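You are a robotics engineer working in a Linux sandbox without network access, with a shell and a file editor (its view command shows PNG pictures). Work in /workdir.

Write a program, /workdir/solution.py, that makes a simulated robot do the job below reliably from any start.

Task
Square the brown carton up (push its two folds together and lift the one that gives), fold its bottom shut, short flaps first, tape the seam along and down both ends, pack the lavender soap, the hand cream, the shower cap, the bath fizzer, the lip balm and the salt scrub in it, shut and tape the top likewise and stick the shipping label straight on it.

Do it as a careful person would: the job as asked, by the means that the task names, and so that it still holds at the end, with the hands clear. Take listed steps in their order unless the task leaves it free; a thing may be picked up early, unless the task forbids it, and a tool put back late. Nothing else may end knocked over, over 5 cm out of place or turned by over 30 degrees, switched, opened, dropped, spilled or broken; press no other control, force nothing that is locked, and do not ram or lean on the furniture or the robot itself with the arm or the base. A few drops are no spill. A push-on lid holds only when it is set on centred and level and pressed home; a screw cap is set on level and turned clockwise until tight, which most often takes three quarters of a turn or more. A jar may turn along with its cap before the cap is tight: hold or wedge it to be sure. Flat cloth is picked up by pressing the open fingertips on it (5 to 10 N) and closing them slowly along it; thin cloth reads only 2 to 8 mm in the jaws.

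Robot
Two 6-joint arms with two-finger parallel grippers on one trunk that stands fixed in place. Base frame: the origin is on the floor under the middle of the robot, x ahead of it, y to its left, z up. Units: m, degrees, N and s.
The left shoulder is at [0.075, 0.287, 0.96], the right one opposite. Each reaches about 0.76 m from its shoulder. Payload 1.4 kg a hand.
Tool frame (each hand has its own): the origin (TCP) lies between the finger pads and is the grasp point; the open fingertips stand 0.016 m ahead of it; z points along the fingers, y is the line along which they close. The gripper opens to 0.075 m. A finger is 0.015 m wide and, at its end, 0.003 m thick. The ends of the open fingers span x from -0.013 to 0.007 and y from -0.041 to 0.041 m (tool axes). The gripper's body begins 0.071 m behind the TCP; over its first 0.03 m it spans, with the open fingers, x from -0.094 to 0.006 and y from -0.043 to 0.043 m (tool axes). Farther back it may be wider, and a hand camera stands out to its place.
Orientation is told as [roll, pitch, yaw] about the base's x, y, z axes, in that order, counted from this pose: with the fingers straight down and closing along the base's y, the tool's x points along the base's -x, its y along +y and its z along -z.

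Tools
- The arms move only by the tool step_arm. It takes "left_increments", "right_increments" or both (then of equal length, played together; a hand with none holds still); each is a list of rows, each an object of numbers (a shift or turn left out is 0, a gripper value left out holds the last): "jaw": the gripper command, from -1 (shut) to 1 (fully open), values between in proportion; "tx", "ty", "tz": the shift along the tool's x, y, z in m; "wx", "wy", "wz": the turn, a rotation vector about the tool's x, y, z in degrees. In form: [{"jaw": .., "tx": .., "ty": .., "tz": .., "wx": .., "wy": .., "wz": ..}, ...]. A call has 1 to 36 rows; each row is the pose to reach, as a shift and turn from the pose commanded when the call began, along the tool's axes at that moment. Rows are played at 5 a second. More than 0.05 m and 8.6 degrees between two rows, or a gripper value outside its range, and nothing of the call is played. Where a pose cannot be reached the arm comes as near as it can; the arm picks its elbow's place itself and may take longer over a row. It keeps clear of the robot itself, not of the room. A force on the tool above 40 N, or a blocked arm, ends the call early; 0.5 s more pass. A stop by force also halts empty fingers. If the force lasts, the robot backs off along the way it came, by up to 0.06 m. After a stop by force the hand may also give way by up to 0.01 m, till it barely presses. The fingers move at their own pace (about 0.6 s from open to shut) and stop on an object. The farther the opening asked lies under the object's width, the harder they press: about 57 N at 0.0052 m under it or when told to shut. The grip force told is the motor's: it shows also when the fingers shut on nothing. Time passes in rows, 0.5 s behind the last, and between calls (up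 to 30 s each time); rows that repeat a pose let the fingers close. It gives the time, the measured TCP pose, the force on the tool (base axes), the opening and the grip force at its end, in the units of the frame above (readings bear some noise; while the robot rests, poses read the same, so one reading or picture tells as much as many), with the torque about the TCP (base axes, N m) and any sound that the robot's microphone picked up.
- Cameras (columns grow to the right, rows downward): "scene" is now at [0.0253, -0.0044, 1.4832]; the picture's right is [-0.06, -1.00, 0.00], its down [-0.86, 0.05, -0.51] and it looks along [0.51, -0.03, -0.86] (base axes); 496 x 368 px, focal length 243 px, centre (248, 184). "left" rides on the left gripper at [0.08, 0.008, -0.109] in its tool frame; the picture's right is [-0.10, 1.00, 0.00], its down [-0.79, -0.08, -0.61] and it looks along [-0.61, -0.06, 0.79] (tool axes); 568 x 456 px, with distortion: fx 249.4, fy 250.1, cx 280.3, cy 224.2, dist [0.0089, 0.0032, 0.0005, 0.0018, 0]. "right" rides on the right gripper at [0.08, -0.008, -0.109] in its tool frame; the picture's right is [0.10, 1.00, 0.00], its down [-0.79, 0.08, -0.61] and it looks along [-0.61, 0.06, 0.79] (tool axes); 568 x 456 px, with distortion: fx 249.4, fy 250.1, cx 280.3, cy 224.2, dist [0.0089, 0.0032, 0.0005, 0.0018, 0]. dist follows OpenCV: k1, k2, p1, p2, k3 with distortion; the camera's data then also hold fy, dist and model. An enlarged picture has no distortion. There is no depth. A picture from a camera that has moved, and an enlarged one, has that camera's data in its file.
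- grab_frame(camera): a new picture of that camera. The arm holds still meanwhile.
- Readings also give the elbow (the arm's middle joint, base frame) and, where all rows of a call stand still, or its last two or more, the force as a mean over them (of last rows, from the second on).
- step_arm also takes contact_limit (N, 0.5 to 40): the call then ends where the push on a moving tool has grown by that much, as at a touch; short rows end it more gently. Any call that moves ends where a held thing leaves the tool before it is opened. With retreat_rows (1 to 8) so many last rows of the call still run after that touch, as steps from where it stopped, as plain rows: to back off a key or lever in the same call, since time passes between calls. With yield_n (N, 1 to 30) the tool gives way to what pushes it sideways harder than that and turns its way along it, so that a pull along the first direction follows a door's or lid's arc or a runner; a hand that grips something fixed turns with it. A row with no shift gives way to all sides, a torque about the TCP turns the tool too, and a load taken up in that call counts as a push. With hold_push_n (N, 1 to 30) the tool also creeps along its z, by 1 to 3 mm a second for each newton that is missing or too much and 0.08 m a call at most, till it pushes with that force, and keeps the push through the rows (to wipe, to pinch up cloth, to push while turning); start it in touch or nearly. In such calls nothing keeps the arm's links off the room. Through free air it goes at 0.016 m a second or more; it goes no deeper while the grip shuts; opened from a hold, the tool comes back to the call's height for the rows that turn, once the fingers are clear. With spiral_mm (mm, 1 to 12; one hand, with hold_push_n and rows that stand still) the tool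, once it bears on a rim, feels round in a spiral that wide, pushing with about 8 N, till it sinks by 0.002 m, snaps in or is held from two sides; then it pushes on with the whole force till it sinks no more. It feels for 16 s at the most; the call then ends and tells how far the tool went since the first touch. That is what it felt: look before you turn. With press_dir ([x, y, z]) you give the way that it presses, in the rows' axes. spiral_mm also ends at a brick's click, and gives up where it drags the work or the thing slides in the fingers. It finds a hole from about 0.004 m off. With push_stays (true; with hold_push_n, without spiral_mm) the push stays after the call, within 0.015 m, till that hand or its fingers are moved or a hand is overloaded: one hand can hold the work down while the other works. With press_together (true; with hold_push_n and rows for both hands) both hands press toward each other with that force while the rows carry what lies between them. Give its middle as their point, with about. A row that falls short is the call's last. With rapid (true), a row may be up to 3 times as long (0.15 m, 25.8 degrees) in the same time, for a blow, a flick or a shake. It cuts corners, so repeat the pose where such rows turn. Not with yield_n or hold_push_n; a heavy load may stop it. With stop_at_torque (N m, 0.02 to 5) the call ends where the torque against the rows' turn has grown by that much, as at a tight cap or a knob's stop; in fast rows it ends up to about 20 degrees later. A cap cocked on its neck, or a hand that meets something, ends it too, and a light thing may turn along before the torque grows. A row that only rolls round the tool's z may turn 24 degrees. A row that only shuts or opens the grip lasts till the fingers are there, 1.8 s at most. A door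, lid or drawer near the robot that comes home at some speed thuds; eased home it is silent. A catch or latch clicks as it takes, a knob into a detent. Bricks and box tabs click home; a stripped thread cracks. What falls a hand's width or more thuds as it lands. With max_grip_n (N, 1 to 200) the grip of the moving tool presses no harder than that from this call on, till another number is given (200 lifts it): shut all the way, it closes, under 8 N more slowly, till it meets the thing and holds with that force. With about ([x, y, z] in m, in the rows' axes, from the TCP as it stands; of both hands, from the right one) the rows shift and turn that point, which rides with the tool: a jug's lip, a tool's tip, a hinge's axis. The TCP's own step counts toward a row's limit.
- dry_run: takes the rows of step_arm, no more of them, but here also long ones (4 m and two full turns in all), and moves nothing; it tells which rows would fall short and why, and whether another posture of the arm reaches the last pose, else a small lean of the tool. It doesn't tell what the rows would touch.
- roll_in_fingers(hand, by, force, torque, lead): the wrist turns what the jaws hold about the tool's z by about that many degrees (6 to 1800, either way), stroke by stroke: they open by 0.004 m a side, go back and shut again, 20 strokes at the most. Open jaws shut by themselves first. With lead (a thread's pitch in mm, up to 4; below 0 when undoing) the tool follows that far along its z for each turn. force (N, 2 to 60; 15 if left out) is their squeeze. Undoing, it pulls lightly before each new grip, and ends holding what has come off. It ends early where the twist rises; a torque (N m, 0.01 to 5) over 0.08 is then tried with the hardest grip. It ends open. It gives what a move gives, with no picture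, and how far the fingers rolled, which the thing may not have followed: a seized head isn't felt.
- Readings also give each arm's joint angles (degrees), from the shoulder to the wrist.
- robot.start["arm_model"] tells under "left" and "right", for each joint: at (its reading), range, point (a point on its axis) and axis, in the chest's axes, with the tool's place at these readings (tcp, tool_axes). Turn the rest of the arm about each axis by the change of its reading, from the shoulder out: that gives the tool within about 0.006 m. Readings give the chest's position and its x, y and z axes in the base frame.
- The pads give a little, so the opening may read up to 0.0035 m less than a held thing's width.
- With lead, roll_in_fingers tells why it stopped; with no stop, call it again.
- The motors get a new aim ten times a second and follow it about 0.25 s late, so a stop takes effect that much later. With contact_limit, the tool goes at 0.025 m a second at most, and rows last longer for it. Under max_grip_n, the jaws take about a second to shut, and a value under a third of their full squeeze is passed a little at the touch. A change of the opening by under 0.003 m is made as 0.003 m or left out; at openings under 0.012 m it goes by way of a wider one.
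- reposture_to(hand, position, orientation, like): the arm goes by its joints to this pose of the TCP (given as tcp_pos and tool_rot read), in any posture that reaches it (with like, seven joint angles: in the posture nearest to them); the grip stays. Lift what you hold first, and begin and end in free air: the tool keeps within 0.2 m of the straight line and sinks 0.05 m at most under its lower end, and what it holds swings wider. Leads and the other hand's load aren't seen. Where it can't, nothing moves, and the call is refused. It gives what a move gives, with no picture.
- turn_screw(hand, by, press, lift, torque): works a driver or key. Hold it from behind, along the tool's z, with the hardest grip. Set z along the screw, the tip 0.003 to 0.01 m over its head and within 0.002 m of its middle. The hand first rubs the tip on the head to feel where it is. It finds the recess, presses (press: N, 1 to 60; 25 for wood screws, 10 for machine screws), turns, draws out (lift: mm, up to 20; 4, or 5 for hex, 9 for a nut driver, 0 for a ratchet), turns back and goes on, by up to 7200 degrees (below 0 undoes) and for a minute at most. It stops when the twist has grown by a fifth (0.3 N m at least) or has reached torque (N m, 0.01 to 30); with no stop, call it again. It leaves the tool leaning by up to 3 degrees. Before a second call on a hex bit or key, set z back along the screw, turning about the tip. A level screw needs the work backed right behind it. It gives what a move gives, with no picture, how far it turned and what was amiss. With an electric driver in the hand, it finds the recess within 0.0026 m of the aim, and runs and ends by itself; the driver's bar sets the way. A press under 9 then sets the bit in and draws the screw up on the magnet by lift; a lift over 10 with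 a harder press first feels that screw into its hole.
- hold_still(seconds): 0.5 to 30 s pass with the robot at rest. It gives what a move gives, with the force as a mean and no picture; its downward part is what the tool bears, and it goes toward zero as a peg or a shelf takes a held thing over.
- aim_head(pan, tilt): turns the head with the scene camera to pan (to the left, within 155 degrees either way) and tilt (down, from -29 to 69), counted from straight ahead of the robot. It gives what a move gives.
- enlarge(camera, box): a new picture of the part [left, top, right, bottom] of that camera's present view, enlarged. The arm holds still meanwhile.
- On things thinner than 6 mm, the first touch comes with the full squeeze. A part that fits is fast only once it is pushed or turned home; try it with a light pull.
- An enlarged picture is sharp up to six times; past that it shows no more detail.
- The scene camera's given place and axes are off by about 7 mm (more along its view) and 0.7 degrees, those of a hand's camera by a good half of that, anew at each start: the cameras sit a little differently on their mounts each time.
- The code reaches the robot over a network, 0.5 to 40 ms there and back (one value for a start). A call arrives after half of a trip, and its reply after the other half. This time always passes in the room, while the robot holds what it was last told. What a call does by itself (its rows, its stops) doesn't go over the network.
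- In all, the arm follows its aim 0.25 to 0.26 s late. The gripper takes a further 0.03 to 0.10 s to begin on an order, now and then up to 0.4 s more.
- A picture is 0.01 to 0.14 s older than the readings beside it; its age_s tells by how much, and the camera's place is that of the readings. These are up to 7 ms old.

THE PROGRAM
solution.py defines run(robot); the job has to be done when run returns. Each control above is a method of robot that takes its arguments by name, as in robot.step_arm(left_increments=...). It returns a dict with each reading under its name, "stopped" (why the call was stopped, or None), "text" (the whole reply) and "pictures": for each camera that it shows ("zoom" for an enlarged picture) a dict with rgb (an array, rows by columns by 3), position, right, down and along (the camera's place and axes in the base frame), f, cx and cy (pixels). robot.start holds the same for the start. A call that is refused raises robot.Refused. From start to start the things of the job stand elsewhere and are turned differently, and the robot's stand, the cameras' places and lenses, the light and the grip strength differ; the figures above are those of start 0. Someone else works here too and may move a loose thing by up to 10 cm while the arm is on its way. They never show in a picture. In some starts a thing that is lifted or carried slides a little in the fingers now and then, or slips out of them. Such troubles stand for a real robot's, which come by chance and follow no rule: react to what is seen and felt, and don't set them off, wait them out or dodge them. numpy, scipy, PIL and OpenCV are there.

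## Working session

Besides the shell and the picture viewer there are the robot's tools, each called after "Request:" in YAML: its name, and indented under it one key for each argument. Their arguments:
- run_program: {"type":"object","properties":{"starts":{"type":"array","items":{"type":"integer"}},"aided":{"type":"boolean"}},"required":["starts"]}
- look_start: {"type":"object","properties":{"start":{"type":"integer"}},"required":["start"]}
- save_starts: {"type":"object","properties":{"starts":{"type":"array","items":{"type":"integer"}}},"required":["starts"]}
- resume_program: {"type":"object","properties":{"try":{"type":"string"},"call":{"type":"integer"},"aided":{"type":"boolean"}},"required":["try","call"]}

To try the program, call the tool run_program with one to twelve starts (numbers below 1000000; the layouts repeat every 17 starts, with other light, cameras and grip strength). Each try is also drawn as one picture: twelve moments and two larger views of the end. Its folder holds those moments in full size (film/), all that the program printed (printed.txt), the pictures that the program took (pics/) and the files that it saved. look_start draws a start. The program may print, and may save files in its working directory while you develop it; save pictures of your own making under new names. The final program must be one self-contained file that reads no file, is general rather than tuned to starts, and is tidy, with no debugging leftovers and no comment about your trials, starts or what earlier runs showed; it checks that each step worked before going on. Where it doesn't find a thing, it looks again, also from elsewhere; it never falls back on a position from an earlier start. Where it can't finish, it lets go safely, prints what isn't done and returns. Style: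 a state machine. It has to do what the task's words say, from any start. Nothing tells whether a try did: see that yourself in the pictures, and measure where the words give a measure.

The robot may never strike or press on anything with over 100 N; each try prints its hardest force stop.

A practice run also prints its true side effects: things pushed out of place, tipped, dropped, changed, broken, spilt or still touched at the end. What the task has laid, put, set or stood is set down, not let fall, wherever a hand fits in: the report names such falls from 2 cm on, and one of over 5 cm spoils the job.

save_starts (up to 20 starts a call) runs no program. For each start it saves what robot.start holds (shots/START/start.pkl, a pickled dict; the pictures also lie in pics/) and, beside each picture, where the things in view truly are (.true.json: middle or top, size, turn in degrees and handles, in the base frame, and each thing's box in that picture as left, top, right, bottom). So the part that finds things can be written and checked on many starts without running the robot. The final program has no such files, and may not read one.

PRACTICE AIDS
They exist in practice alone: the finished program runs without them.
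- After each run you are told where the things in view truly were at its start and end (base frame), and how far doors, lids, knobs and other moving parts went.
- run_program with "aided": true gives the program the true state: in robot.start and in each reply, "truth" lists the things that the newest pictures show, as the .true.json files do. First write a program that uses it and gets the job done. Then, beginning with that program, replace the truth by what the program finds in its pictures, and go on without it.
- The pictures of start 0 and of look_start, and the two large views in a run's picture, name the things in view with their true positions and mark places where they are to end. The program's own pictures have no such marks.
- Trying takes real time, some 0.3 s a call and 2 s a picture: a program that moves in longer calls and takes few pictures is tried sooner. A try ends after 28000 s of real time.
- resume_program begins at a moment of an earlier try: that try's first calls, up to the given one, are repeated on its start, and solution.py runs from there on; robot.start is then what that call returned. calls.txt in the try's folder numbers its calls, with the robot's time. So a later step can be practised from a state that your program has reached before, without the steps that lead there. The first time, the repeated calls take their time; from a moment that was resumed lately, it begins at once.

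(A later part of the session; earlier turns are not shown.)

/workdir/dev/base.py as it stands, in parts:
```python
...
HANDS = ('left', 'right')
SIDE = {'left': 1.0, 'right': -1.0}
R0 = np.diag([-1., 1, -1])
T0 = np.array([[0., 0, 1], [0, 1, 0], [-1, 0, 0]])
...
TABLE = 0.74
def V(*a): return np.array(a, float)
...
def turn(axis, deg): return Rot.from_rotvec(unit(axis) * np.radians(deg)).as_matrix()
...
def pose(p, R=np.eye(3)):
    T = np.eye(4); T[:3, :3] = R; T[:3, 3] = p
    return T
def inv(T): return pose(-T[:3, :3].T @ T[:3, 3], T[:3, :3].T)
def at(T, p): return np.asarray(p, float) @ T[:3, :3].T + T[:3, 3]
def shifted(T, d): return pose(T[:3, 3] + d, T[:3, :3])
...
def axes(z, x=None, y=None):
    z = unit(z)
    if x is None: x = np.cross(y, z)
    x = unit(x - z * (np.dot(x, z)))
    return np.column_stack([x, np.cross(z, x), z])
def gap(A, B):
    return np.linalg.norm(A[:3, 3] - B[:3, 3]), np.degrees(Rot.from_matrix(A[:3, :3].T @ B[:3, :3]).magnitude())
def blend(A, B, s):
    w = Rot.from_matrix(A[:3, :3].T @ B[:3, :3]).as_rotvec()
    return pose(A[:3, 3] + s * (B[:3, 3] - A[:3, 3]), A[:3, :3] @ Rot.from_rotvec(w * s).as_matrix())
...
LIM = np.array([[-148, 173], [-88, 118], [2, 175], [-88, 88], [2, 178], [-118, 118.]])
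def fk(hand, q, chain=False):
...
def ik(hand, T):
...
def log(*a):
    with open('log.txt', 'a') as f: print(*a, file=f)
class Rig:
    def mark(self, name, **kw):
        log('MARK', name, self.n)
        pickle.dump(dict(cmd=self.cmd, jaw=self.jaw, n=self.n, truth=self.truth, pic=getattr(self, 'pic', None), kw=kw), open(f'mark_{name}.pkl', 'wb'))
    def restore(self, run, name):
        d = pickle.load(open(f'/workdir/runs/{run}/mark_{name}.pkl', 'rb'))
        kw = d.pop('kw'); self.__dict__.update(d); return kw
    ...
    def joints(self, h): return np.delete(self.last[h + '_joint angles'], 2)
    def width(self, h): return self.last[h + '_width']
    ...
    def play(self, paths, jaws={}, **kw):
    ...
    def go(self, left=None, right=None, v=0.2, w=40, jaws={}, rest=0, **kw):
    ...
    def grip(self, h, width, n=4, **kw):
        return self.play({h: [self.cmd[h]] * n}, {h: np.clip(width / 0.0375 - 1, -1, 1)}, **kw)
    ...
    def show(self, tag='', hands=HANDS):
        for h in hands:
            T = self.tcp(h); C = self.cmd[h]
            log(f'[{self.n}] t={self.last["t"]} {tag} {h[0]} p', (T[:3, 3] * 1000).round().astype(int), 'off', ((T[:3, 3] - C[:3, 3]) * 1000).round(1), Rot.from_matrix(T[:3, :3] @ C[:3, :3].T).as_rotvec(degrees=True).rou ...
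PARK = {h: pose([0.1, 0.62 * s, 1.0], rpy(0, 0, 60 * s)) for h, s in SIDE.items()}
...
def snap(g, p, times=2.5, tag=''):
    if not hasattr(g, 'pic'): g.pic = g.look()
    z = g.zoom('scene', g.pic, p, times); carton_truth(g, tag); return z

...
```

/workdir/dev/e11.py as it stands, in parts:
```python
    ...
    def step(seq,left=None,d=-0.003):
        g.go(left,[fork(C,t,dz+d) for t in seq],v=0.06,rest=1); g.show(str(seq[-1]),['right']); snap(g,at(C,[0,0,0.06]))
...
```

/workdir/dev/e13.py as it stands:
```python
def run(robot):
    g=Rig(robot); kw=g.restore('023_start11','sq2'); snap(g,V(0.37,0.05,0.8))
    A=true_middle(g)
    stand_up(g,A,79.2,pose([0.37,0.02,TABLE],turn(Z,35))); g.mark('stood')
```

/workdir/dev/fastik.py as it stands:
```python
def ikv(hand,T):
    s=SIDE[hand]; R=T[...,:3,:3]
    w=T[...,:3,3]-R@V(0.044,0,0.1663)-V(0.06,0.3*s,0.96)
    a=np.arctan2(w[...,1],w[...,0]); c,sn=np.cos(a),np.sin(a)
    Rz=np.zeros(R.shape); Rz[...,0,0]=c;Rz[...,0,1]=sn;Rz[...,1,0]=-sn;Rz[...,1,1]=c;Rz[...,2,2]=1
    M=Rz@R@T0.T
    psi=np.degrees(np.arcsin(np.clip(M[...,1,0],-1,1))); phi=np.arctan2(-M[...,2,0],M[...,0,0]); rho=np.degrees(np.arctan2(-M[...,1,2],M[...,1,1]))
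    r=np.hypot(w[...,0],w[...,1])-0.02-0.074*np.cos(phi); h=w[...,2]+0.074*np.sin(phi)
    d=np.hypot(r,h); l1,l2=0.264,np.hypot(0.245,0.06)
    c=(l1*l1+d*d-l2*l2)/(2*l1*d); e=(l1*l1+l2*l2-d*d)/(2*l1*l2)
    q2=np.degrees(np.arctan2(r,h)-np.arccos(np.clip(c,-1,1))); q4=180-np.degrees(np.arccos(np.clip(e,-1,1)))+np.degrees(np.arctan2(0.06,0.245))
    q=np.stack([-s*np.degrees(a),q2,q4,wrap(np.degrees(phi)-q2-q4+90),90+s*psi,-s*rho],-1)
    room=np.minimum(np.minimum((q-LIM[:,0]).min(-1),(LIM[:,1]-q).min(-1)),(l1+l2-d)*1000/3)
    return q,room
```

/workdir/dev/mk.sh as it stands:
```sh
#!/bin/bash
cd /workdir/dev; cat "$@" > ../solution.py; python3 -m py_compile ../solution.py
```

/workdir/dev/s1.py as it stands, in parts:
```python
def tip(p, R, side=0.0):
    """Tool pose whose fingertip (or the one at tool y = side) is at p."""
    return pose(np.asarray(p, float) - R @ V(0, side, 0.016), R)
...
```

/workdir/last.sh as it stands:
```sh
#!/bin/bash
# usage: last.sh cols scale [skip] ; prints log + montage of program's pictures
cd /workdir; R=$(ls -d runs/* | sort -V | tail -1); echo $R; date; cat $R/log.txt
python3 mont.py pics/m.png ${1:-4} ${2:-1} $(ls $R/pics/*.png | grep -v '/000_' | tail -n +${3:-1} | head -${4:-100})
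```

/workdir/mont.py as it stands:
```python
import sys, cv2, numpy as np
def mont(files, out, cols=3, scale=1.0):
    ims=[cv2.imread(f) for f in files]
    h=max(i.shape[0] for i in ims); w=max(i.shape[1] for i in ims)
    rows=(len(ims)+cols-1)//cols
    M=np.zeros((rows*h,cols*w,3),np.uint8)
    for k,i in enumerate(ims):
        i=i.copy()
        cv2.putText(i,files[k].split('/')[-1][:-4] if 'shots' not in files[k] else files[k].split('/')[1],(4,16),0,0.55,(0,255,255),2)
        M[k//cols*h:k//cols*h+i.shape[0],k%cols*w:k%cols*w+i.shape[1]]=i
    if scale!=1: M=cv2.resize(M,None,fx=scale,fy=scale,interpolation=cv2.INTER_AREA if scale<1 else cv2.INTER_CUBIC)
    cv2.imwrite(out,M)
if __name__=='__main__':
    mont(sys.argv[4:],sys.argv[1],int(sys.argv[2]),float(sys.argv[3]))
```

```bash
cd /workdir/dev
cat > plan.py <<'E'

def spin(k, deg):
    """Turns about axis k by an array of angles."""
    a = np.radians(deg); R = np.zeros(np.shape(a) + (3, 3)); i, j = (k + 1) % 3, (k + 2) % 3
    R[..., k, k] = 1; R[..., i, i] = R[..., j, j] = np.cos(a); R[..., j, i] = np.sin(a); R[..., i, j] = -np.sin(a)
    return R
def balls(hand, Q, held):
    """Centres (postures x balls x 3) and radii of the balls that stand for an arm with the tool points held."""
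    s = SIDE[hand]; Q = np.atleast_2d(Q)
    R = spin(2, -s * Q[:, 0]); a = V(0.06, 0.3 * s, 0.96) + R @ V(0.02, 0, 0)
    R = R @ spin(1, Q[:, 1]); b = a + R @ V(0, 0, 0.264)
    R = R @ spin(1, Q[:, 2] - 90); c = b + R @ V(0.05, 0, 0.06); d = b + R @ V(0.245, 0, 0.06)
    R = R @ spin(1, Q[:, 3]); e = d + R @ V(0.074, 0, 0)
    R = R @ spin(2, s * (Q[:, 4] - 90)) @ spin(0, -s * Q[:, 5]) @ T0
    arm = [a + (b - a) * k for k in (0.5, 0.75, 1)] + [c + (d - c) * k for k in np.linspace(0, 1, 6)] + [(d + e) / 2, e]
    tool = e[:, None] + (held[:, :3] + V(0.044, 0, 0.1663)) @ R.transpose(0, 2, 1)
    return np.concatenate([np.stack(arm, 1), tool], 1), np.r_[[0.05] * 3, [0.04] * 6, 0.045, 0.045, held[:, 3]]
def hand_balls(width):
    pts = [(x, s * (width / 2 + r), z, r) for s in (-1, 1) for z, back, r in
           ((0.0145, -0.008, 0.0015), (0.003, -0.014, 0.003), (-0.01, -0.022, 0.0045), (-0.03, -0.048, 0.0075), (-0.045, -0.074, 0.01), (-0.06, -0.1, 0.012))
           for x in np.linspace(back + r, 0.006 - r, 2 + int(-back / 0.03))]
    pts += [(x, y, -0.081, 0.011) for x in np.linspace(-0.084, -0.004, 4) for y in (-0.033, 0, 0.033)]
    pts += [(-0.044, 0, z, 0.036) for z in (-0.115, -0.14)]
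    pts += [(0.088, 0, -0.12, 0.02)] + [(x, 0, -0.13, 0.01) for x in (0.005, 0.03, 0.055)]
    return np.array(pts)
def block(T, lo, hi):
    """A box given by two corners in the frame T."""
    return inv(T @ pose((V(*lo) + V(*hi)) / 2)), (V(*hi) - V(*lo)) / 2
FIXED = [block(np.eye(4), (-0.08, -0.425, 0.85), (0.157, 0.425, 0.895)), block(np.eye(4), (-0.075, -0.035, 0.89), (0.0, 0.035, 1.6)),
         block(np.eye(4), (-0.08, -0.07, 1.4), (0.08, 0.07, 1.6)), block(np.eye(4), (0.1, -1, 0.6), (1.2, 1, TABLE))]
def clearance(P, r, blocks, other=None):
    """Least distance of each posture's balls from the boxes and from the balls of the other arm."""
    best = np.full(len(P), 9.0)
    for Ti, half in blocks:
        d = np.abs(at(Ti, P)) - half
        best = np.minimum(best, (np.linalg.norm(np.maximum(d, 0), axis=-1) + np.minimum(d.max(-1), 0) - r).min(1))
    if other is not None:
        O, ro = other
        d = np.sqrt(np.maximum((P * P).sum(-1)[..., None] + (O * O).sum(-1) - 2 * P @ O.T, 0))
        best = np.minimum(best, (d - r[:, None] - ro).min((1, 2)))
    return best
def route(h, qa, qb, held, blocks, other, margin=0.025):
    """Joint postures from qa to qb that keep the margin, or as much of it as the two ends allow."""
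    weight = V(1.5, 1.5, 1.2, 0.7, 0.6, 0.4); rng = np.random.default_rng(0)
    def free(Q): return clearance(*balls(h, Q, held), blocks, other)
    ends = np.minimum(free([qa, qb]) - 0.002, margin)
    def clear(a, b):
        Q = a + (b - a) * np.linspace(0, 1, 2 + int(np.abs((b - a) * weight).max() / 3))[:, None]
        need = np.minimum(margin, np.minimum(*[c + 0.0005 * np.linalg.norm((Q - q) * weight, axis=1) for c, q in zip(ends, (qa, qb))]))
        return np.all(free(Q) >= need)
    if clear(qa, qb): return [qa, qb]
    trees = [[qa]], [[qb]]
    for k in range(1500):
        q = np.clip(qa + (qb - qa) * rng.uniform() + rng.normal(size=6) * (8 + k * 0.05) / weight, LIM[:, 0] + 4, LIM[:, 1] - 4)
        if free(q)[0] < margin: continue
        near = [min(t, key=lambda p: np.linalg.norm((p[-1] - q) * weight) + 10 * len(p)) for t in trees]
        ok = [clear(p[-1], q) for p in near]
        if all(ok):
            way = near[0] + [q] + near[1][::-1]; out = [way[0]]; i = 0
            while i < len(way) - 1:
                i = next(j for j in range(len(way) - 1, i, -1) if j == i + 1 or clear(way[i], way[j])); out.append(way[i])
            return out
        for t, p, o in zip(trees, near, ok):
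            if o: t.append(p + [q])
def travel(g, h, goal, blocks=(), jaw=None, extra=None, v=0.22, w=40):
    qa = ik(h, g.cmd[h])[0]; qb, room = ik(h, goal)
    if room < 0: log('   UNREACHABLE', h, qb, room); raise SystemExit
    o = HANDS[h == 'left']; P, r = balls(o, g.joints(o), hand_balls(g.width(o)))
    held = hand_balls(max(g.width(h), 0 if jaw is None else (jaw + 1) * 0.0375))
    if extra is not None: held = np.r_[held, extra]
    t = time.time(); way = route(h, qa, qb, held, FIXED + list(blocks), (P[0], r))
    log('   travel', h, way and len(way), round(time.time() - t, 2), clearance(*balls(h, [qa, qb], held), FIXED + list(blocks), (P[0], r)))
    if way is None: raise SystemExit
    rows = []
    for a, b in zip(way, way[1:]):
        fine = [fk(h, a + (b - a) * s) for s in np.linspace(0, 1, 11)]
        n = int(np.ceil(10 * max(max(np.array(gap(A, B)) * 5 / (v, w)) for A, B in zip(fine, fine[1:])))) or 1
        rows += [fk(h, a + (b - a) * k / n) for k in range(1, n + 1)]
    return g.play({h: rows[:-1] + [goal]}, {} if jaw is None else {h: jaw})
def check(h, Ts, blocks=(), width=0.0, tag=''):
    Q = [ik(h, T) for T in Ts]
    log('   check', tag, h, 'room', [round(q[1]) for q in Q], 'clear', (1000 * clearance(*balls(h, [q[0] for q in Q], hand_balls(width)), FIXED[:3] + list(blocks))).round())
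E
cat > k4.py <<'E'
exec(open('/workdir/dev/tools.py').read()); exec(open('/workdir/dev/s1.py').read()); exec(open('/workdir/dev/plan.py').read())
for x in (0.335,0.373,0.41):
 for ph in (30,40,50):
  out=[]
  for a in (0,15,30,45):
    E=pose([x-0.1255,0.07-0.03,0.892],turn(Y,ph))
    T=E@tip([0.02,0,0],turn(Z,a)@axes(X,x=-Y)); q,room=ik('right',T)
    out.append((round(room),round(1000*clearance(*balls('right',q,hand_balls(0.06)),FIXED)[0])))
  print(x,ph,out)
E
python3 k4.py
```

```text
0.335 30 [(28, -23), (32, -24), (31, -23), (17, -25)]
0.335 40 [(38, -15), (42, -15), (35, -16), (20, -16)]
0.335 50 [(41, -7), (52, -8), (39, -11), (24, -13)]
0.373 30 [(29, -1), (35, -8), (31, -11), (19, -11)]
0.373 40 [(39, 9), (45, 2), (35, 2), (22, 3)]
0.373 50 [(45, 14), (55, 13), (40, 13), (26, 14)]
0.41 30 [(30, 25), (39, 22), (32, 17), (21, 13)]
0.41 40 [(40, 41), (48, 32), (37, 27), (25, 26)]
0.41 50 [(49, 49), (58, 42), (42, 42), (29, 42)]
```

```bash
cd /workdir/dev; cat > s2.py <<'E'

def tube(M): return [block(M, (-0.128, -0.13, -0.08), (0.128, 0.13, 0.08))]
def stand_up(g, M, th, S):
    """M: middle of the lying tube; S: frame on the table under the standing carton, x along the seam."""
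    t = np.radians(th); h = 'right'
    W = M @ pose([0, -0.075 * np.cos(t), 0.075 * np.sin(t) + 0.00175])
    def G(depth, slope=0, up=0): return pose([-0.1255, -0.02, up], turn(Y, slope)) @ tip([depth, 0, 0], turn(Z, 10) @ axes(X, x=-Y))
    travel(g, 'left', PARK['left'], tube(M))
    travel(g, h, W @ G(-0.03, 42, 0.008), tube(M), jaw=0.5)
    check(h, [W @ G(0.022, 42, 0.008)], width=0.056)
    g.go(None, W @ G(0.022, 42, 0.008), v=0.08, rest=1); g.show('in', [h]); snap(g, M[:3, 3])
    for w, up in ((0.04, 0.014), (0.025, 0.025), (0, 0.045)):
        g.go(None, W @ G(0.022, 42, up), v=0.03, jaws={h: w / 0.0375 - 1}, rest=2); g.show('grip', [h]); snap(g, M[:3, 3])
    E = S @ pose([0, -0.075 * np.sin(t) - 0.00175, 0.1255], np.column_stack([-Z, X, -Y]))
    A = W @ G(0.022, 42) @ inv(G(0.022)); way = []
    for s in np.linspace(0, 1, 7):
        U = blend(A, E, s)
        low = at(U, [[x, y, z] for x in (-0.126, 0.126) for y in (-0.11, 0.14) for z in (0, -0.155)])[:, 2].min()
        way.append(shifted(U, Z * (TABLE + 0.03 - low)) @ G(0.022))
    check(h, way)
    g.go(None, way[:3], v=0.1, w=35); snap(g, M[:3, 3])
    g.go(None, way[3:], v=0.12, w=35); snap(g, S[:3, 3] + Z * 0.12)
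    g.go(None, E @ G(0.022), v=0.04, rest=1); g.show('down', [h]); snap(g, S[:3, 3] + Z * 0.12)
    g.grip(h, 0.03)
    g.go(None, E @ G(-0.02), v=0.08)
    travel(g, h, PARK[h], [block(S, (-0.13, -0.085, 0), (0.13, 0.085, 0.252))]); snap(g, S[:3, 3] + Z * 0.12)
E
./mk.sh base.py plan.py s1.py s2.py e13.py
```

```text
(no output)
```

Request:
resume_program:
  try: "023_start11"
  call: 47
  aided: true

```text
start 11: the program ran to its end; ended at 89 s after 21 calls; force stops 0; side effects: none; picture: runs/027_start11/film.png
truly, at the start (base frame, m): lavender soap middle [0.336, -0.424, 0.758], turned -1.0 degrees; brown carton inside top [0.382, 0.14, 0.818], turned -79.0 degrees; hand cream middle [0.356, -0.34, 0.759], turned -7.0 degrees; shower cap middle [0.342, -0.254, 0.757], turned -1.0 degrees; bath fizzer middle [0.457, -0.262, 0.762], turned -7.0 degrees; lip balm middle [0.459, -0.347, 0.754], turned -4.0 degrees; salt scrub middle [0.441, -0.428, 0.762], turned -4.0 degrees; shipping label middle [0.589, 0.221, 0.815], turned -99.0 degrees; brown carton front bottom flap middle [0.339, 0.132, 0.742], turned to 0.0 degrees (shut 90.0, open 0.0); brown carton back bottom flap middle [0.367, -0.015, 0.751], turned to 0.0 degrees (shut 90.0, open 0.0); brown carton left bottom flap middle [0.336, 0.167, 0.748], turned to 0.0 degrees (shut 90.0, open 0.0); brown carton right bottom flap middle [0.377, -0.049, 0.744], turned to -0.0 degrees (shut 90.0, open 0.0); gift tray middle [0.391, -0.342, 0.745], turned -4.0 degrees; brown carton back wall middle [0.454, 0.001, 0.751], turned to 178.0 degrees (shut 90.0, open 0.0); brown carton left wall middle [0.419, 0.183, 0.748], turned to 2.0 degrees (shut 90.0, open 0.0); brown carton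 right wall middle [0.461, -0.034, 0.744], turned to 2.0 degrees (shut 90.0, open 0.0)
truly, at the end (base frame, m): brown carton middle [0.376, 0.104, 0.866], turned -146.0 degrees; lavender soap middle [0.336, -0.424, 0.758], turned -1.0 degrees; brown carton inside top [0.419, 0.04, 0.911], turned -146.0 degrees; hand cream middle [0.356, -0.34, 0.759], turned -7.0 degrees; shower cap middle [0.342, -0.254, 0.757], turned -1.0 degrees; bath fizzer middle [0.457, -0.262, 0.762], turned -7.0 degrees; lip balm middle [0.459, -0.347, 0.754], turned -4.0 degrees; salt scrub middle [0.441, -0.428, 0.762], turned -4.0 degrees; shipping label middle [0.589, 0.221, 0.815], turned -99.0 degrees
truly, parts that move: brown carton front bottom flap turns from 90 (shut) to 0 (open) degrees: 0 at the start, 0 to 0.2 on the way, 0.2 at the end; brown carton back bottom flap turns from 90 (shut) to 0 (open) degrees: 0 at the start, -34.5 to 0.4 on the way, -7.1 at the end; brown carton left bottom flap turns from 90 (shut) to 0 (open) degrees: 0 at the start, 0 to 0 on the way, 0 at the end; brown carton right bottom flap turns from 90 (shut) to 0 (open) degrees: -0 at the start, -0 to -0 on the way, -0 at the end; brown carton back wall turns from 90 (shut) to 0 (open) degrees: 178 at the start, 100.8 to 178 on the way, 106.3 at the end; brown carton left wall turns from 90 (shut) to 0 (open) degrees: 2 at the start, 2 to 79.2 on the way, 73.7 at the end; brown carton right wall turns from 90 (shut) to 0 (open) degrees: 2 at the start, 2 to 79.2 on the way, 73.7 at the end; brown carton right top flap turns from 90 (shut) to 0 (open) degrees: -0 at the start, -0 to -0 on the way, -0 at the end
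```

```bash
cd /workdir; ./last.sh 3 1 2
```

```text
runs/027_start11
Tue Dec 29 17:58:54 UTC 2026
    :[0.373, 0.087, 0.742]y-88t0 bB=0.0 bT=0.0 bw=100.8 lw=79.2 rB=-0.0 rT=-0.0 rw=79.2
   travel left 2 0.01 [0.1253 0.1385]
   travel right 4 0.02 [0.0491 0.0252]
   check  right room [46] clear [13.]
[51] t=70.8 in r p [256  31 897] off [ 2.1 -0.7  0.1] [ 0.1 -0.5 -0.4] F [-0.5 -0.9  0.5] w 0.0567
    :[0.373, 0.087, 0.742]y-88t0 bB=0.0 bT=0.0 bw=100.8 fB=0.2 lB=0.0 lw=79.2 rB=-0.0 rw=79.2
[53] t=71.9 grip r p [256  32 902] off [ 2.4  0.3 -1.3] [-0.  -0.4 -0.3] F [-0.6  0.7 -0.6] w 0.0397
    :[0.373, 0.087, 0.742]y-88t0 bB=0.0 bT=0.0 bw=100.8 fB=0.2 lB=0.0 lw=79.2 rB=-0.0 rw=79.2
[55] t=73.2 grip r p [256  32 912] off [ 2.   0.4 -1.9] [-0.1 -0.4 -0.2] F [ 0.  -0.6 -1.5] w 0.0246
    :[0.373, 0.087, 0.745]y-88t2 bB=-0.7 bT=0.0 bw=100.9 fB=0.2 lB=0.0 lw=79.1 rB=-0.0 rw=79.1
[57] t=75.0 grip r p [263  32 939] off [8.6 0.3 5.3] [ 1.2 -3.  -1.9] F [ 0.8 -0.3 -0.7] w 0.003
    :[0.371, 0.11, 0.744]y-89t3 bB=-34.5 bT=0.1 bw=111.5 fB=0.2 lB=0.0 lw=68.5 rB=-0.0 rw=68.5
   check  right room [37, 26, 17, 10, 6, 3, 1] clear [ 70.  95. 104. 121. 132. 127. 120.]
    :[0.297, 0.096, 0.864]y-105t44 bB=-13.4 bT=0.1 bw=105.9 fB=0.2 inside:[0.316, 0.085, 0.95]y-105t lB=0.0 rB=-0.0 rw=74.1
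    :[0.38, 0.086, 0.863]y-145t78 bB=-10.2 bT=0.1 bw=105.0 fB=0.2 inside:[0.418, 0.032, 0.922]y-145t lB=0.0 rB=-0.0 rw=75.0
[63] t=81.2 down r p [397 -56 991] off [ 2.6 -0.9  6.2] [ 0.2 -1.  -0.2] F [ 3.5  2.2 14.5] w 0.0027
    :[0.376, 0.101, 0.867]y-145t90 bB=0.4 bT=-0.0 bw=106.2 fB=0.2 inside:[0.42, 0.038, 0.912]y-145t lB=0.0 rB=-0.0 rw=73.8
   call 66 | right hand out of reach, approached as far as the arm can: row 3 (row 3: joint 4 at its end (1 is at the shoulder); short by 0.008 m and 0.0 degrees)
   travel right 3 0.02 [0.0182 0.1385]
    :[0.376, 0.104, 0.866]y-146t90 inside:[0.419, 0.04, 0.911]y-146t
MARK stood 68
```

View /workdir/pics/m.png

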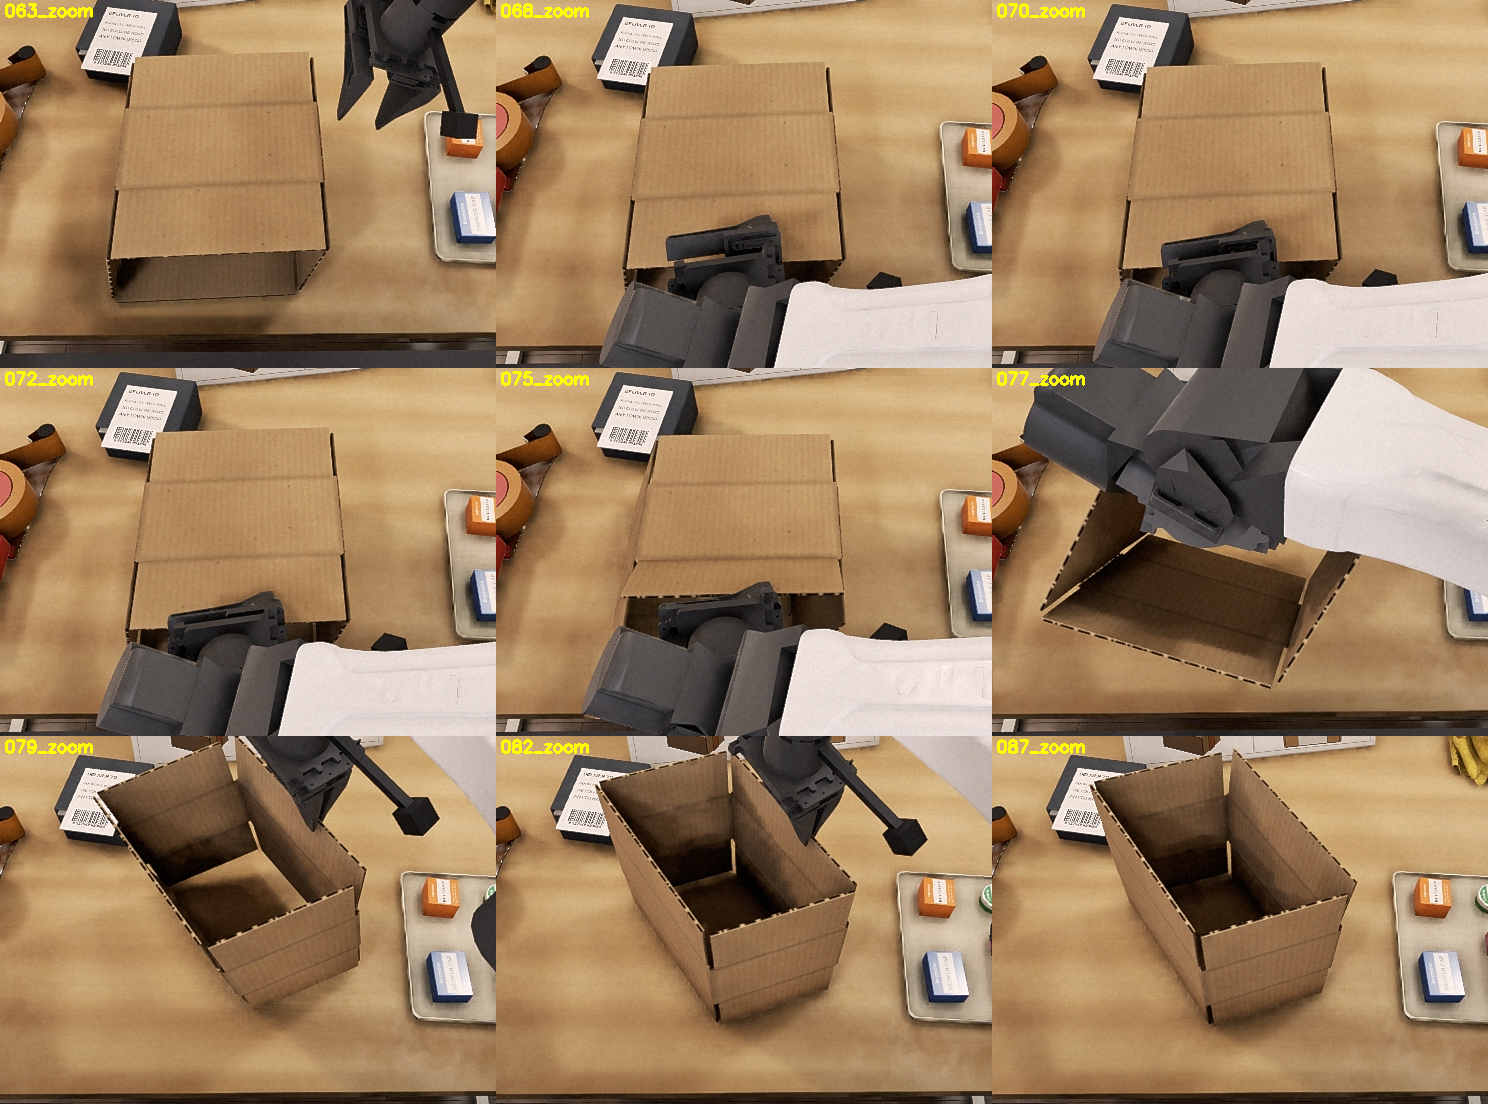

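```bash
cd /workdir/dev
cat fastik.py >> plan.py
cat >> plan.py <<'E'
def choose(h, options, scenes, width=0.0, tips=False, other=None, extra=None, cost=0, tag=''):
    """The index of the path (options x steps x poses) with the most reach and clearance to spare; scenes holds the boxes of each step."""
    options = np.asarray(options); Q, room = ikv(h, options); room = room.min(1)
    held = hand_balls(width)
    if not tips: held = held[held[:, 2] < 0]
    if extra is not None: held = np.r_[held, extra]
    clear = np.full(len(options), -1.0); ok = np.argsort(-room)[:300]; ok = ok[room[ok] > min(0, room.max() - 5)]
    clear[ok] = np.min([clearance(*balls(h, Q[ok, k], held), FIXED + list(scenes[k % len(scenes)]), other) for k in range(options.shape[1])], 0)
    a, b = room / 15, clear / 0.01
    score = np.minimum(np.minimum(a, b), 1) + 0.1 * (np.minimum(a, 2) + np.minimum(b, 2)) - cost
    i = int(score.argmax()); log('   choose', tag, h, i, 'room', round(room[i]), 'clear', round(clear[i] * 1000, 1))
    return i
E
cat > s3.py <<'E'

def true_stand(g, th=90):
    c = g.truth['brown carton']; t = np.radians(th); up = c['centre'][2] > 0.83
    R = turn(Z, c['yaw'] + 180)
    return pose(V(*c['centre'][:2], TABLE) + R @ V(-0.075 * np.cos(t), -0.075 * np.sin(t) - 0.00175, 0), R)
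def flap_frame(S, rim, which, deg):
    """Frame of a flap: origin mid crease, z up the flap, x its outer normal. which: 0 far end, 1 left side, 2 near end, 3 right side."""
    half, z = ((0.11, rim - 0.007), (0.075, rim))[which % 2]
    return S @ pose([0, 0, 0], turn(Z, 90 * which)) @ pose([half, 0, z], turn(Y, -deg))
def carton_blocks(S, rim, angles, solid=False):
    out = [block(S, (-0.115, -0.08, 0), (0.115, 0.08, rim))] if solid else []
    for k, a in enumerate(angles):
        w = (0.075, 0.11)[k % 2]
        out.append(block(flap_frame(S, rim, k, a), (0, -w, 0), (0.004, w, 0.075)))
        if not solid: out.append(block(flap_frame(S, rim, k, 0), (0, -w, -rim), (0.004, w, 0)))
    return out
def short_flaps(g, S, rim, last=140):
    steps = (-12, 0, 20, 40, 60, 80, 100, 120, last); paths = {}
    for h, k in (('left', 0), ('right', 2)):
        E = S @ pose([0, 0, 0], turn(Z, 90 * k))
        keys = [(out, side, spin, y) for out in (5, 15, 25) for side in (-20, -10, 0, 10, 20) for spin in range(0, 360, 15) for y in (-0.025, 0, 0.025)]
        def path(out, side, spin, y):
            return [tip(at(flap_frame(S, rim, k, a), [0.005, y, 0.056]), E[:3, :3] @ turn(Y, out + np.interp(a, [0, 90], [15, 0])) @ turn(X, side) @ turn(Z, spin) @ R0) for a in steps]
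        options = [path(*key) for key in keys]
        scenes = [carton_blocks(S, rim, (a, 0, a, 0)) + [block(E, (-0.3, -0.3, 0), (0.005, 0.3, 0.8))] for a in steps]
        i = choose(h, options, scenes, cost=np.array([abs(key[3]) * 4 for key in keys])); paths[h] = options[i]; log(keys[i])
    for h in HANDS:
        out = S[:3, 0] * SIDE[h]
        travel(g, h, shifted(paths[h][0], out * 0.015), carton_blocks(S, rim, (0, 0, 0, 0), True), jaw=-1)
    for a, b in ((0, 4), (4, 6), (6, 7), (7, 8), (8, 9)):
        g.go(paths['left'][a:b], paths['right'][a:b], v=0.06, rest=1); g.show(str(steps[b - 1])); snap(g, at(S, [0, 0, rim]))
    g.go(paths['left'][7:3:-1], paths['right'][7:3:-1], v=0.08); snap(g, at(S, [0, 0, rim]))
    g.go(paths['left'][3], paths['right'][3], v=0.08)
    for h in HANDS: travel(g, h, PARK[h], carton_blocks(S, rim, (60, 0, 60, 0), True))
    snap(g, at(S, [0, 0, rim]))
E
cat > e15.py <<'E'
def run(robot):
    g=Rig(robot); kw=g.restore('027_start11','stood'); S=true_stand(g,73.7); log(S)
    short_flaps(g,S,0.176); g.mark('shorts')
E
./mk.sh base.py plan.py s1.py s2.py s3.py e15.py
```

```text
(no output)
```

Request:
resume_program:
  try: "027_start11"
  call: 68
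  aided: true

```text
start 11: the program ran to its end; ended at 89 s after 0 calls; force stops 0; side effects: none; picture: runs/028_start11/film.png
truly, at the start (base frame, m): lavender soap middle [0.336, -0.424, 0.758], turned -1.0 degrees; brown carton inside top [0.382, 0.14, 0.818], turned -79.0 degrees; hand cream middle [0.356, -0.34, 0.759], turned -7.0 degrees; shower cap middle [0.342, -0.254, 0.757], turned -1.0 degrees; bath fizzer middle [0.457, -0.262, 0.762], turned -7.0 degrees; lip balm middle [0.459, -0.347, 0.754], turned -4.0 degrees; salt scrub middle [0.441, -0.428, 0.762], turned -4.0 degrees; shipping label middle [0.589, 0.221, 0.815], turned -99.0 degrees; brown carton front bottom flap middle [0.339, 0.132, 0.742], turned to 0.0 degrees (shut 90.0, open 0.0); brown carton back bottom flap middle [0.367, -0.015, 0.751], turned to 0.0 degrees (shut 90.0, open 0.0); brown carton left bottom flap middle [0.336, 0.167, 0.748], turned to 0.0 degrees (shut 90.0, open 0.0); brown carton right bottom flap middle [0.377, -0.049, 0.744], turned to -0.0 degrees (shut 90.0, open 0.0); gift tray middle [0.391, -0.342, 0.745], turned -4.0 degrees; brown carton back wall middle [0.454, 0.001, 0.751], turned to 178.0 degrees (shut 90.0, open 0.0); brown carton left wall middle [0.419, 0.183, 0.748], turned to 2.0 degrees (shut 90.0, open 0.0); brown carton right wall middle [0.461, -0.034, 0.744], turned to 2.0 degrees (shut 90.0, open 0.0)
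truly, at the end (base frame, m): brown carton middle [0.376, 0.104, 0.866], turned -146.0 degrees; lavender soap middle [0.336, -0.424, 0.758], turned -1.0 degrees; brown carton inside top [0.419, 0.04, 0.911], turned -146.0 degrees; hand cream middle [0.356, -0.34, 0.759], turned -7.0 degrees; shower cap middle [0.342, -0.254, 0.757], turned -1.0 degrees; bath fizzer middle [0.457, -0.262, 0.762], turned -7.0 degrees; lip balm middle [0.459, -0.347, 0.754], turned -4.0 degrees; salt scrub middle [0.441, -0.428, 0.762], turned -4.0 degrees; shipping label middle [0.589, 0.221, 0.815], turned -99.0 degrees
truly, parts that move: brown carton front bottom flap turns from 90 (shut) to 0 (open) degrees: 0 at the start, 0 to 0.2 on the way, 0.2 at the end; brown carton back bottom flap turns from 90 (shut) to 0 (open) degrees: 0 at the start, -34.5 to 0.4 on the way, -7.1 at the end; brown carton left bottom flap turns from 90 (shut) to 0 (open) degrees: 0 at the start, 0 to 0 on the way, 0 at the end; brown carton right bottom flap turns from 90 (shut) to 0 (open) degrees: -0 at the start, -0 to -0 on the way, -0 at the end; brown carton back wall turns from 90 (shut) to 0 (open) degrees: 178 at the start, 100.8 to 178 on the way, 106.3 at the end; brown carton left wall turns from 90 (shut) to 0 (open) degrees: 2 at the start, 2 to 79.2 on the way, 73.7 at the end; brown carton right wall turns from 90 (shut) to 0 (open) degrees: 2 at the start, 2 to 79.2 on the way, 73.7 at the end; brown carton right top flap turns from 90 (shut) to 0 (open) degrees: -0 at the start, -0 to -0 on the way, -0 at the end
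```

```bash
cd /workdir; cat runs/027_start11/calls.txt | tail -5; ./last.sh 3 1 2
```

```text
64 81.2 s enlarge
65 83.6 s step_arm
66 84.7 s step_arm
67 89.3 s step_arm
68 89.3 s enlarge
runs/028_start11
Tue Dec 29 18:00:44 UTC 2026
[[ 0.829  -0.5592  0.      0.3998]
 [ 0.5592  0.829   0.      0.0311]
 [ 0.      0.      1.      0.74  ]
 [ 0.      0.      0.      1.    ]]
   choose  left 8 room 1 clear -58.5
(5, -20, 30, 0.025)
   choose  right 488 room 39 clear 2.2
(15, -10, 270, 0.025)
   UNREACHABLE left [ 5.8988 53.8025 35.8083 92.1524 62.0602 73.0218] -4.152410049282594Traceback (most recent call last):
  File "/workdir/mont.py", line 14, in <module>
    mont(sys.argv[4:],sys.argv[1],int(sys.argv[2]),float(sys.argv[3]))
    ~~~~^^^^^^^^^^^^^^^^^^^^^^^^^^^^^^^^^^^^^^^^^^^^^^^^^^^^^^^^^^^^^^
  File "/workdir/mont.py", line 4, in mont
    h=max(i.shape[0] for i in ims); w=max(i.shape[1] for i in ims)
ValueError: max() iterable argument is empty
```

```bash
cd /workdir/dev; cat >> plan.py <<'E'
def postures():
    """Tool orientations whose fingers point downward or up to 70 degrees off it."""
    out = []
    for lean in range(0, 71, 10):
        for az in np.linspace(0, 360, max(1, int(36 * np.sin(np.radians(lean)))), endpoint=False):
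            out += [turn(turn(Z, az) @ X, lean) @ turn(Z, s) @ R0 for s in range(0, 360, 15)]
    return np.array(out)
POSTURES = postures()
def trace(h, tips, scenes, others=None, width=0.0, fits=None, R=POSTURES, tag=''):
    """Tool poses that take the fingertips through the points with reach and clearance to spare, turning little on the way."""
    held = hand_balls(width); held = held[held[:, 2] < 0]; quat = Rot.from_matrix(R).as_quat(); stages = []
    for k, p in enumerate(tips):
        T = np.tile(np.eye(4), (len(R), 1, 1)); T[:, :3, :3] = R; T[:, :3, 3] = p - R[:, :, 2] * 0.016
        Q, room = ikv(h, T); ok = np.flatnonzero(room > min(2, room.max() - 3))
        cost = np.maximum(0, 1 - room[ok] / 20) ** 2 * 2 + (0 if fits is None else fits(k, R[ok]))
        clear = clearance(*balls(h, Q[ok], held), FIXED + list(scenes[k % len(scenes)]))
        cost += np.maximum(0, 1 - clear / 0.015) ** 2 * 2
        keep = np.argsort(cost)[:400]; ok, cost, clear = ok[keep], cost[keep], clear[keep]
        if others is not None:
            apart = clearance(*balls(h, Q[ok], held), [], others[k % len(others)]); cost += np.maximum(0, 1 - apart / 0.03) ** 2 * 3
            clear = np.minimum(clear, apart)
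        back = None
        if stages:
            move = np.degrees(2 * np.arccos(np.minimum(1, np.abs(quat[ok] @ quat[stages[-1][0]].T))))
            total = stages[-1][1] + move / 60 + (move / 20) ** 2 * 0.3
            back = total.argmin(1); cost = cost + total.min(1)
        stages.append((ok, cost, back, T[ok], room[ok], clear))
    i = stages[-1][1].argmin(); total = stages[-1][1][i]; out = []; notes = []
    for ok, cost, back, T, room, clear in stages[::-1]:
        out.append(T[i]); notes.append((round(room[i]), round(clear[i] * 1000)))
        if back is not None: i = back[i]
    log('   trace', tag, h, round(total, 1), notes[::-1])
    return out[::-1]
def arm_balls(h, Ts, width=0.0):
    P, r = balls(h, ikv(h, np.array(Ts))[0], hand_balls(width))
    return [(p, r) for p in P]
E
python3 - <<'E'
s=open('s3.py').read()
s=s[:s.index('def short_flaps')]+'''def short_paths(S, rim, steps, far='left'):
    paths = {}; others = None
    for h, k in ((far, 0), (HANDS[far == 'left'], 2)):
        tips = [at(flap_frame(S, rim, k, a), [0.005, 0, 0.058]) for a in steps]
        scenes = [carton_blocks(S, rim, [a + 25 if a < 50 else a + 5, 0] * 2) for a in steps]
        if others is None:
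            for a, scene in zip(steps, scenes): scene.append(block(pose(at(flap_frame(S, rim, 2, a), [0.005, 0, 0.058]), S[:3, :3]), (-0.1, -0.04, 0), (0.025, 0.04, 0.25)))
        paths[h] = trace(h, tips, scenes, others); others = arm_balls(h, paths[h])
    return paths
def short_flaps(g, S, rim, last=140):
    steps = (-20, 0, 20, 40, 60, 80, 100, 120, last); paths = short_paths(S, rim, steps)
    for h in HANDS:
        travel(g, h, paths[h][0], carton_blocks(S, rim, (0, 0, 0, 0), True), jaw=-1)
    for a, b in ((0, 4), (4, 6), (6, 7), (7, 8), (8, 9)):
        g.go(paths['left'][a:b], paths['right'][a:b], v=0.06, rest=1); g.show(str(steps[b - 1])); snap(g, at(S, [0, 0, rim]))
    g.go(paths['left'][7:3:-1], paths['right'][7:3:-1], v=0.08); snap(g, at(S, [0, 0, rim]))
    g.go(paths['left'][3], paths['right'][3], v=0.08)
    for h in HANDS: travel(g, h, PARK[h], carton_blocks(S, rim, (60, 0, 60, 0), True))
    snap(g, at(S, [0, 0, rim]))
'''
open('s3.py','w').write(s)
E
cat > lib.py <<'E'
exec(open('/workdir/dev/tools.py').read())
for f in ('plan','s1','s2','s3'): exec(open(f'/workdir/dev/{f}.py').read())
log=print
E
cat > k5.py <<'E'
exec(open('/workdir/dev/lib.py').read())
steps = (-20, 0, 20, 40, 60, 80, 100, 120, 140)
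for x,y,yaw in ((.4,.03,34),(.37,.03,34),(.37,.03,50),(.37,.03,90)):
    print(x,y,yaw); t=time.time()
    p=short_paths(pose([x,y,TABLE],turn(Z,yaw)),0.176,steps); print(time.time()-t)
E
python3 k5.py
```

```text
0.4 0.03 34
   trace  left 1.8 [(28, 14), (31, 25), (35, 29), (21, 38), (26, 22), (17, 19), (20, 13), (25, 9), (26, 8)]
   trace  right 2.3 [(35, 29), (37, 38), (38, 42), (40, 41), (41, 24), (41, 19), (41, 12), (41, 6), (39, 3)]
1.2692549228668213
0.37 0.03 34
   trace  left 1.5 [(18, 17), (20, 27), (24, 37), (29, 38), (34, 22), (24, 19), (28, 13), (33, 9), (34, 8)]
   trace  right 2.3 [(28, 29), (31, 38), (33, 42), (35, 41), (36, 24), (37, 19), (37, 12), (36, 6), (34, 3)]
1.270644187927246
0.37 0.03 50
   trace  left 1.0 [(24, 18), (25, 28), (28, 38), (32, 40), (21, 25), (26, 15), (30, 12), (34, 13), (36, 6)]
   trace  right 2.4 [(49, 29), (49, 38), (51, 42), (53, 41), (57, 24), (58, 19), (55, 12), (51, 6), (57, 2)]
1.252974271774292
0.37 0.03 90
   trace  left 0.6 [(28, 16), (28, 26), (28, 36), (30, 44), (34, 26), (38, 15), (42, 12), (46, 15), (54, 9)]
   trace  right 2.6 [(54, 29), (54, 38), (55, 43), (57, 44), (59, 25), (61, 21), (59, 14), (55, 6), (61, 2)]
1.3023996353149414
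```

```bash
cd /workdir/dev; ./mk.sh base.py plan.py s1.py s2.py s3.py e15.py
```

```text
(no output)
```

Request:
resume_program:
  try: "027_start11"
  call: 68
  aided: true

```text
start 11: the program ran to its end; ended at 107 s after 11 calls; force stops 1, the hardest at 42 N; side effects: pc carton left bottom is still touched; pc carton back bottom is still touched; pc carton right bottom is still touched; picture: runs/029_start11/film.png
truly, at the start (base frame, m): lavender soap middle [0.336, -0.424, 0.758], turned -1.0 degrees; brown carton inside top [0.382, 0.14, 0.818], turned -79.0 degrees; hand cream middle [0.356, -0.34, 0.759], turned -7.0 degrees; shower cap middle [0.342, -0.254, 0.757], turned -1.0 degrees; bath fizzer middle [0.457, -0.262, 0.762], turned -7.0 degrees; lip balm middle [0.459, -0.347, 0.754], turned -4.0 degrees; salt scrub middle [0.441, -0.428, 0.762], turned -4.0 degrees; shipping label middle [0.589, 0.221, 0.815], turned -99.0 degrees; brown carton front bottom flap middle [0.339, 0.132, 0.742], turned to 0.0 degrees (shut 90.0, open 0.0); brown carton back bottom flap middle [0.367, -0.015, 0.751], turned to 0.0 degrees (shut 90.0, open 0.0); brown carton left bottom flap middle [0.336, 0.167, 0.748], turned to 0.0 degrees (shut 90.0, open 0.0); brown carton right bottom flap middle [0.377, -0.049, 0.744], turned to -0.0 degrees (shut 90.0, open 0.0); gift tray middle [0.391, -0.342, 0.745], turned -4.0 degrees; brown carton back wall middle [0.454, 0.001, 0.751], turned to 178.0 degrees (shut 90.0, open 0.0); brown carton left wall middle [0.419, 0.183, 0.748], turned to 2.0 degrees (shut 90.0, open 0.0); brown carton right wall middle [0.461, -0.034, 0.744], turned to 2.0 degrees (shut 90.0, open 0.0)
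truly, at the end (base frame, m): brown carton middle [0.467, 0.057, 0.86], turned -118.0 degrees; lavender soap middle [0.336, -0.424, 0.758], turned -1.0 degrees; hand cream middle [0.356, -0.34, 0.759], turned -7.0 degrees; shower cap middle [0.342, -0.254, 0.757], turned -1.0 degrees; bath fizzer middle [0.457, -0.262, 0.762], turned -7.0 degrees; lip balm middle [0.459, -0.347, 0.754], turned -4.0 degrees; salt scrub middle [0.441, -0.428, 0.762], turned -4.0 degrees; shipping label middle [0.589, 0.221, 0.815], turned -99.0 degrees; brown carton left bottom flap middle [0.47, 0.094, 0.942], turned to 18.5 degrees (shut 90.0, open 0.0); brown carton front bottom flap middle [0.437, 0.072, 0.941], turned to -20.6 degrees (shut 90.0, open 0.0); brown carton left wall middle [0.498, 0.081, 0.864], turned to 9.9 degrees (shut 90.0, open 0.0); brown carton right wall middle [0.393, -0.113, 0.864], turned to 9.9 degrees (shut 90.0, open 0.0); brown carton right bottom flap middle [0.376, -0.103, 0.947], turned to 2.3 degrees (shut 90.0, open 0.0); brown carton back bottom flap middle [0.411, -0.081, 0.955], turned to -10.3 degrees (shut 90.0, open 0.0); brown carton front top flap middle [0.464, 0.057, 0.776], turned to -36.3 degrees (shut 90.0, open 0.0); brown carton right top flap middle [0.406, -0.121, 0.781], turned to -6.5 degrees (shut 90.0, open 0.0)
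truly, parts that move: brown carton front bottom flap turns from 90 (shut) to 0 (open) degrees: 0 at the start, -24.4 to 0.2 on the way, -20.6 at the end; brown carton back bottom flap turns from 90 (shut) to 0 (open) degrees: 0 at the start, -10.3 to 0 on the way, -10.3 at the end; brown carton left bottom flap turns from 90 (shut) to 0 (open) degrees: 0 at the start, 0 to 23.1 on the way, 18.5 at the end; brown carton right bottom flap turns from 90 (shut) to 0 (open) degrees: -0 at the start, -0 to 12.8 on the way, 2.3 at the end; brown carton back wall turns from 90 (shut) to 0 (open) degrees: 178 at the start, 106.3 to 178 on the way, 170 at the end; brown carton left wall turns from 90 (shut) to 0 (open) degrees: 2 at the start, 2 to 73.7 on the way, 9.9 at the end; brown carton right wall turns from 90 (shut) to 0 (open) degrees: 2 at the start, 2 to 73.7 on the way, 9.9 at the end; brown carton left top flap turns from 90 (shut) to 0 (open) degrees: 0.7 at the start, 0.7 to 0.7 on the way, 0.7 at the end
```

```bash
cd /workdir; ./last.sh 3 1 2
```

```text
runs/029_start11
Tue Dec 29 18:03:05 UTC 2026
[[ 0.829  -0.5592  0.      0.3998]
 [ 0.5592  0.829   0.      0.0311]
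 [ 0.      0.      1.      0.74  ]
 [ 0.      0.      0.      1.    ]]
   trace  left 1.8 [(28, 14), (31, 25), (35, 29), (21, 38), (26, 22), (17, 19), (20, 13), (26, 9), (26, 8)]
   trace  right 2.3 [(35, 29), (36, 38), (38, 42), (39, 41), (40, 24), (41, 19), (41, 12), (41, 6), (38, 3)]
   travel left 2 0.0 [0.1385 0.0082]
   travel right 3 0.05 [0.1385 0.0047]
[71] t=101.6 40 l p [483  92 976] off [21.4  9.7  5.9] [ 1.6 -5.7  1.4] F [1.8 5.5 0.7] w 0.0
[71] t=101.6 40 r p [315 -25 954] off [-10.7 -14.  -15. ] [-3.8  2.5  0.6] F [-5.8 -5.2  0.6] w 0.0
    :[0.389, 0.086, 0.866]y-139t90 bB=-7.1 bw=108.2 fB=-4.6 inside:[0.44, 0.029, 0.911]y-139t lB=21.3 lw=71.8 rB=12.8 rw=71.8
[73] t=103.2 80 l p [471  69 950] off [26.9  2.8 11.1] [-0.3 -7.7 -0.5] F [3.6 5.1 6.4] w 0.0
[73] t=103.2 80 r p [338 -17 928] off [ -7.1 -19.   -8.1] [-4.8  0.8 -0.5] F [-10.6  -6.3  13.7] w 0.0
    :[0.415, 0.063, 0.866]y-123t90 bB=-7.2 bw=144.2 fB=-18.6 inside:[0.479, 0.02, 0.911]y-123t lB=23.1 lw=35.8 rB=4.4 rw=35.8
[75] t=104.3 100 l p [466  67 930] off [23.5  1.3 11.4] [-0.4 -6.7 -0.6] F [ 6.2  1.3 13.1] w 0.0
[75] t=104.3 100 r p [348 -13 915] off [  2.  -15.9  -1.2] [-3.8 -1.6 -1.4] F [-9.5 -8.7 18.2] w 0.0
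    :[0.434, 0.061, 0.862]y-120t84 bB=-7.3 bw=162.9 fB=-23.1 inside:[0.497, 0.025, 0.914]y-120t lB=22.0 lw=17.1 rB=1.5 rw=17.1
[77] t=105.5 120 l p [462  70 918] off [14.4  1.3 18.5] [-0.4 -4.5  0.9] F [-0.3  2.8 25.3] w 0.0
[77] t=105.5 120 r p [349  -6 897] off [ 7.2 -6.   0.5] [-1.4 -2.8 -1.5] F [-8.4 -5.2 13.4] w 0.0
    :[0.453, 0.06, 0.86]y-115t78 bB=-9.1 bw=174.3 fB=-24.4 inside:[0.513, 0.033, 0.92]y-115t lB=17.8 lw=5.6 rB=1.3 rw=5.6
   call 79 | stopped in row 3 (left hand): the force on the tool passed its limit at 42 N (the readings are from after the stop); the commanded pose is now the measured one
[79] t=106.8 FORCE l p [485  66 926] off [0. 0. 0.] [0. 0. 0.] F [-2.6  1.1 17.8] w 0.0
[79] t=106.8 FORCE r p [337 -15 878] off [0. 0. 0.] [0. 0. 0.] F [0.9 2.1 0. ] w 0.0
```

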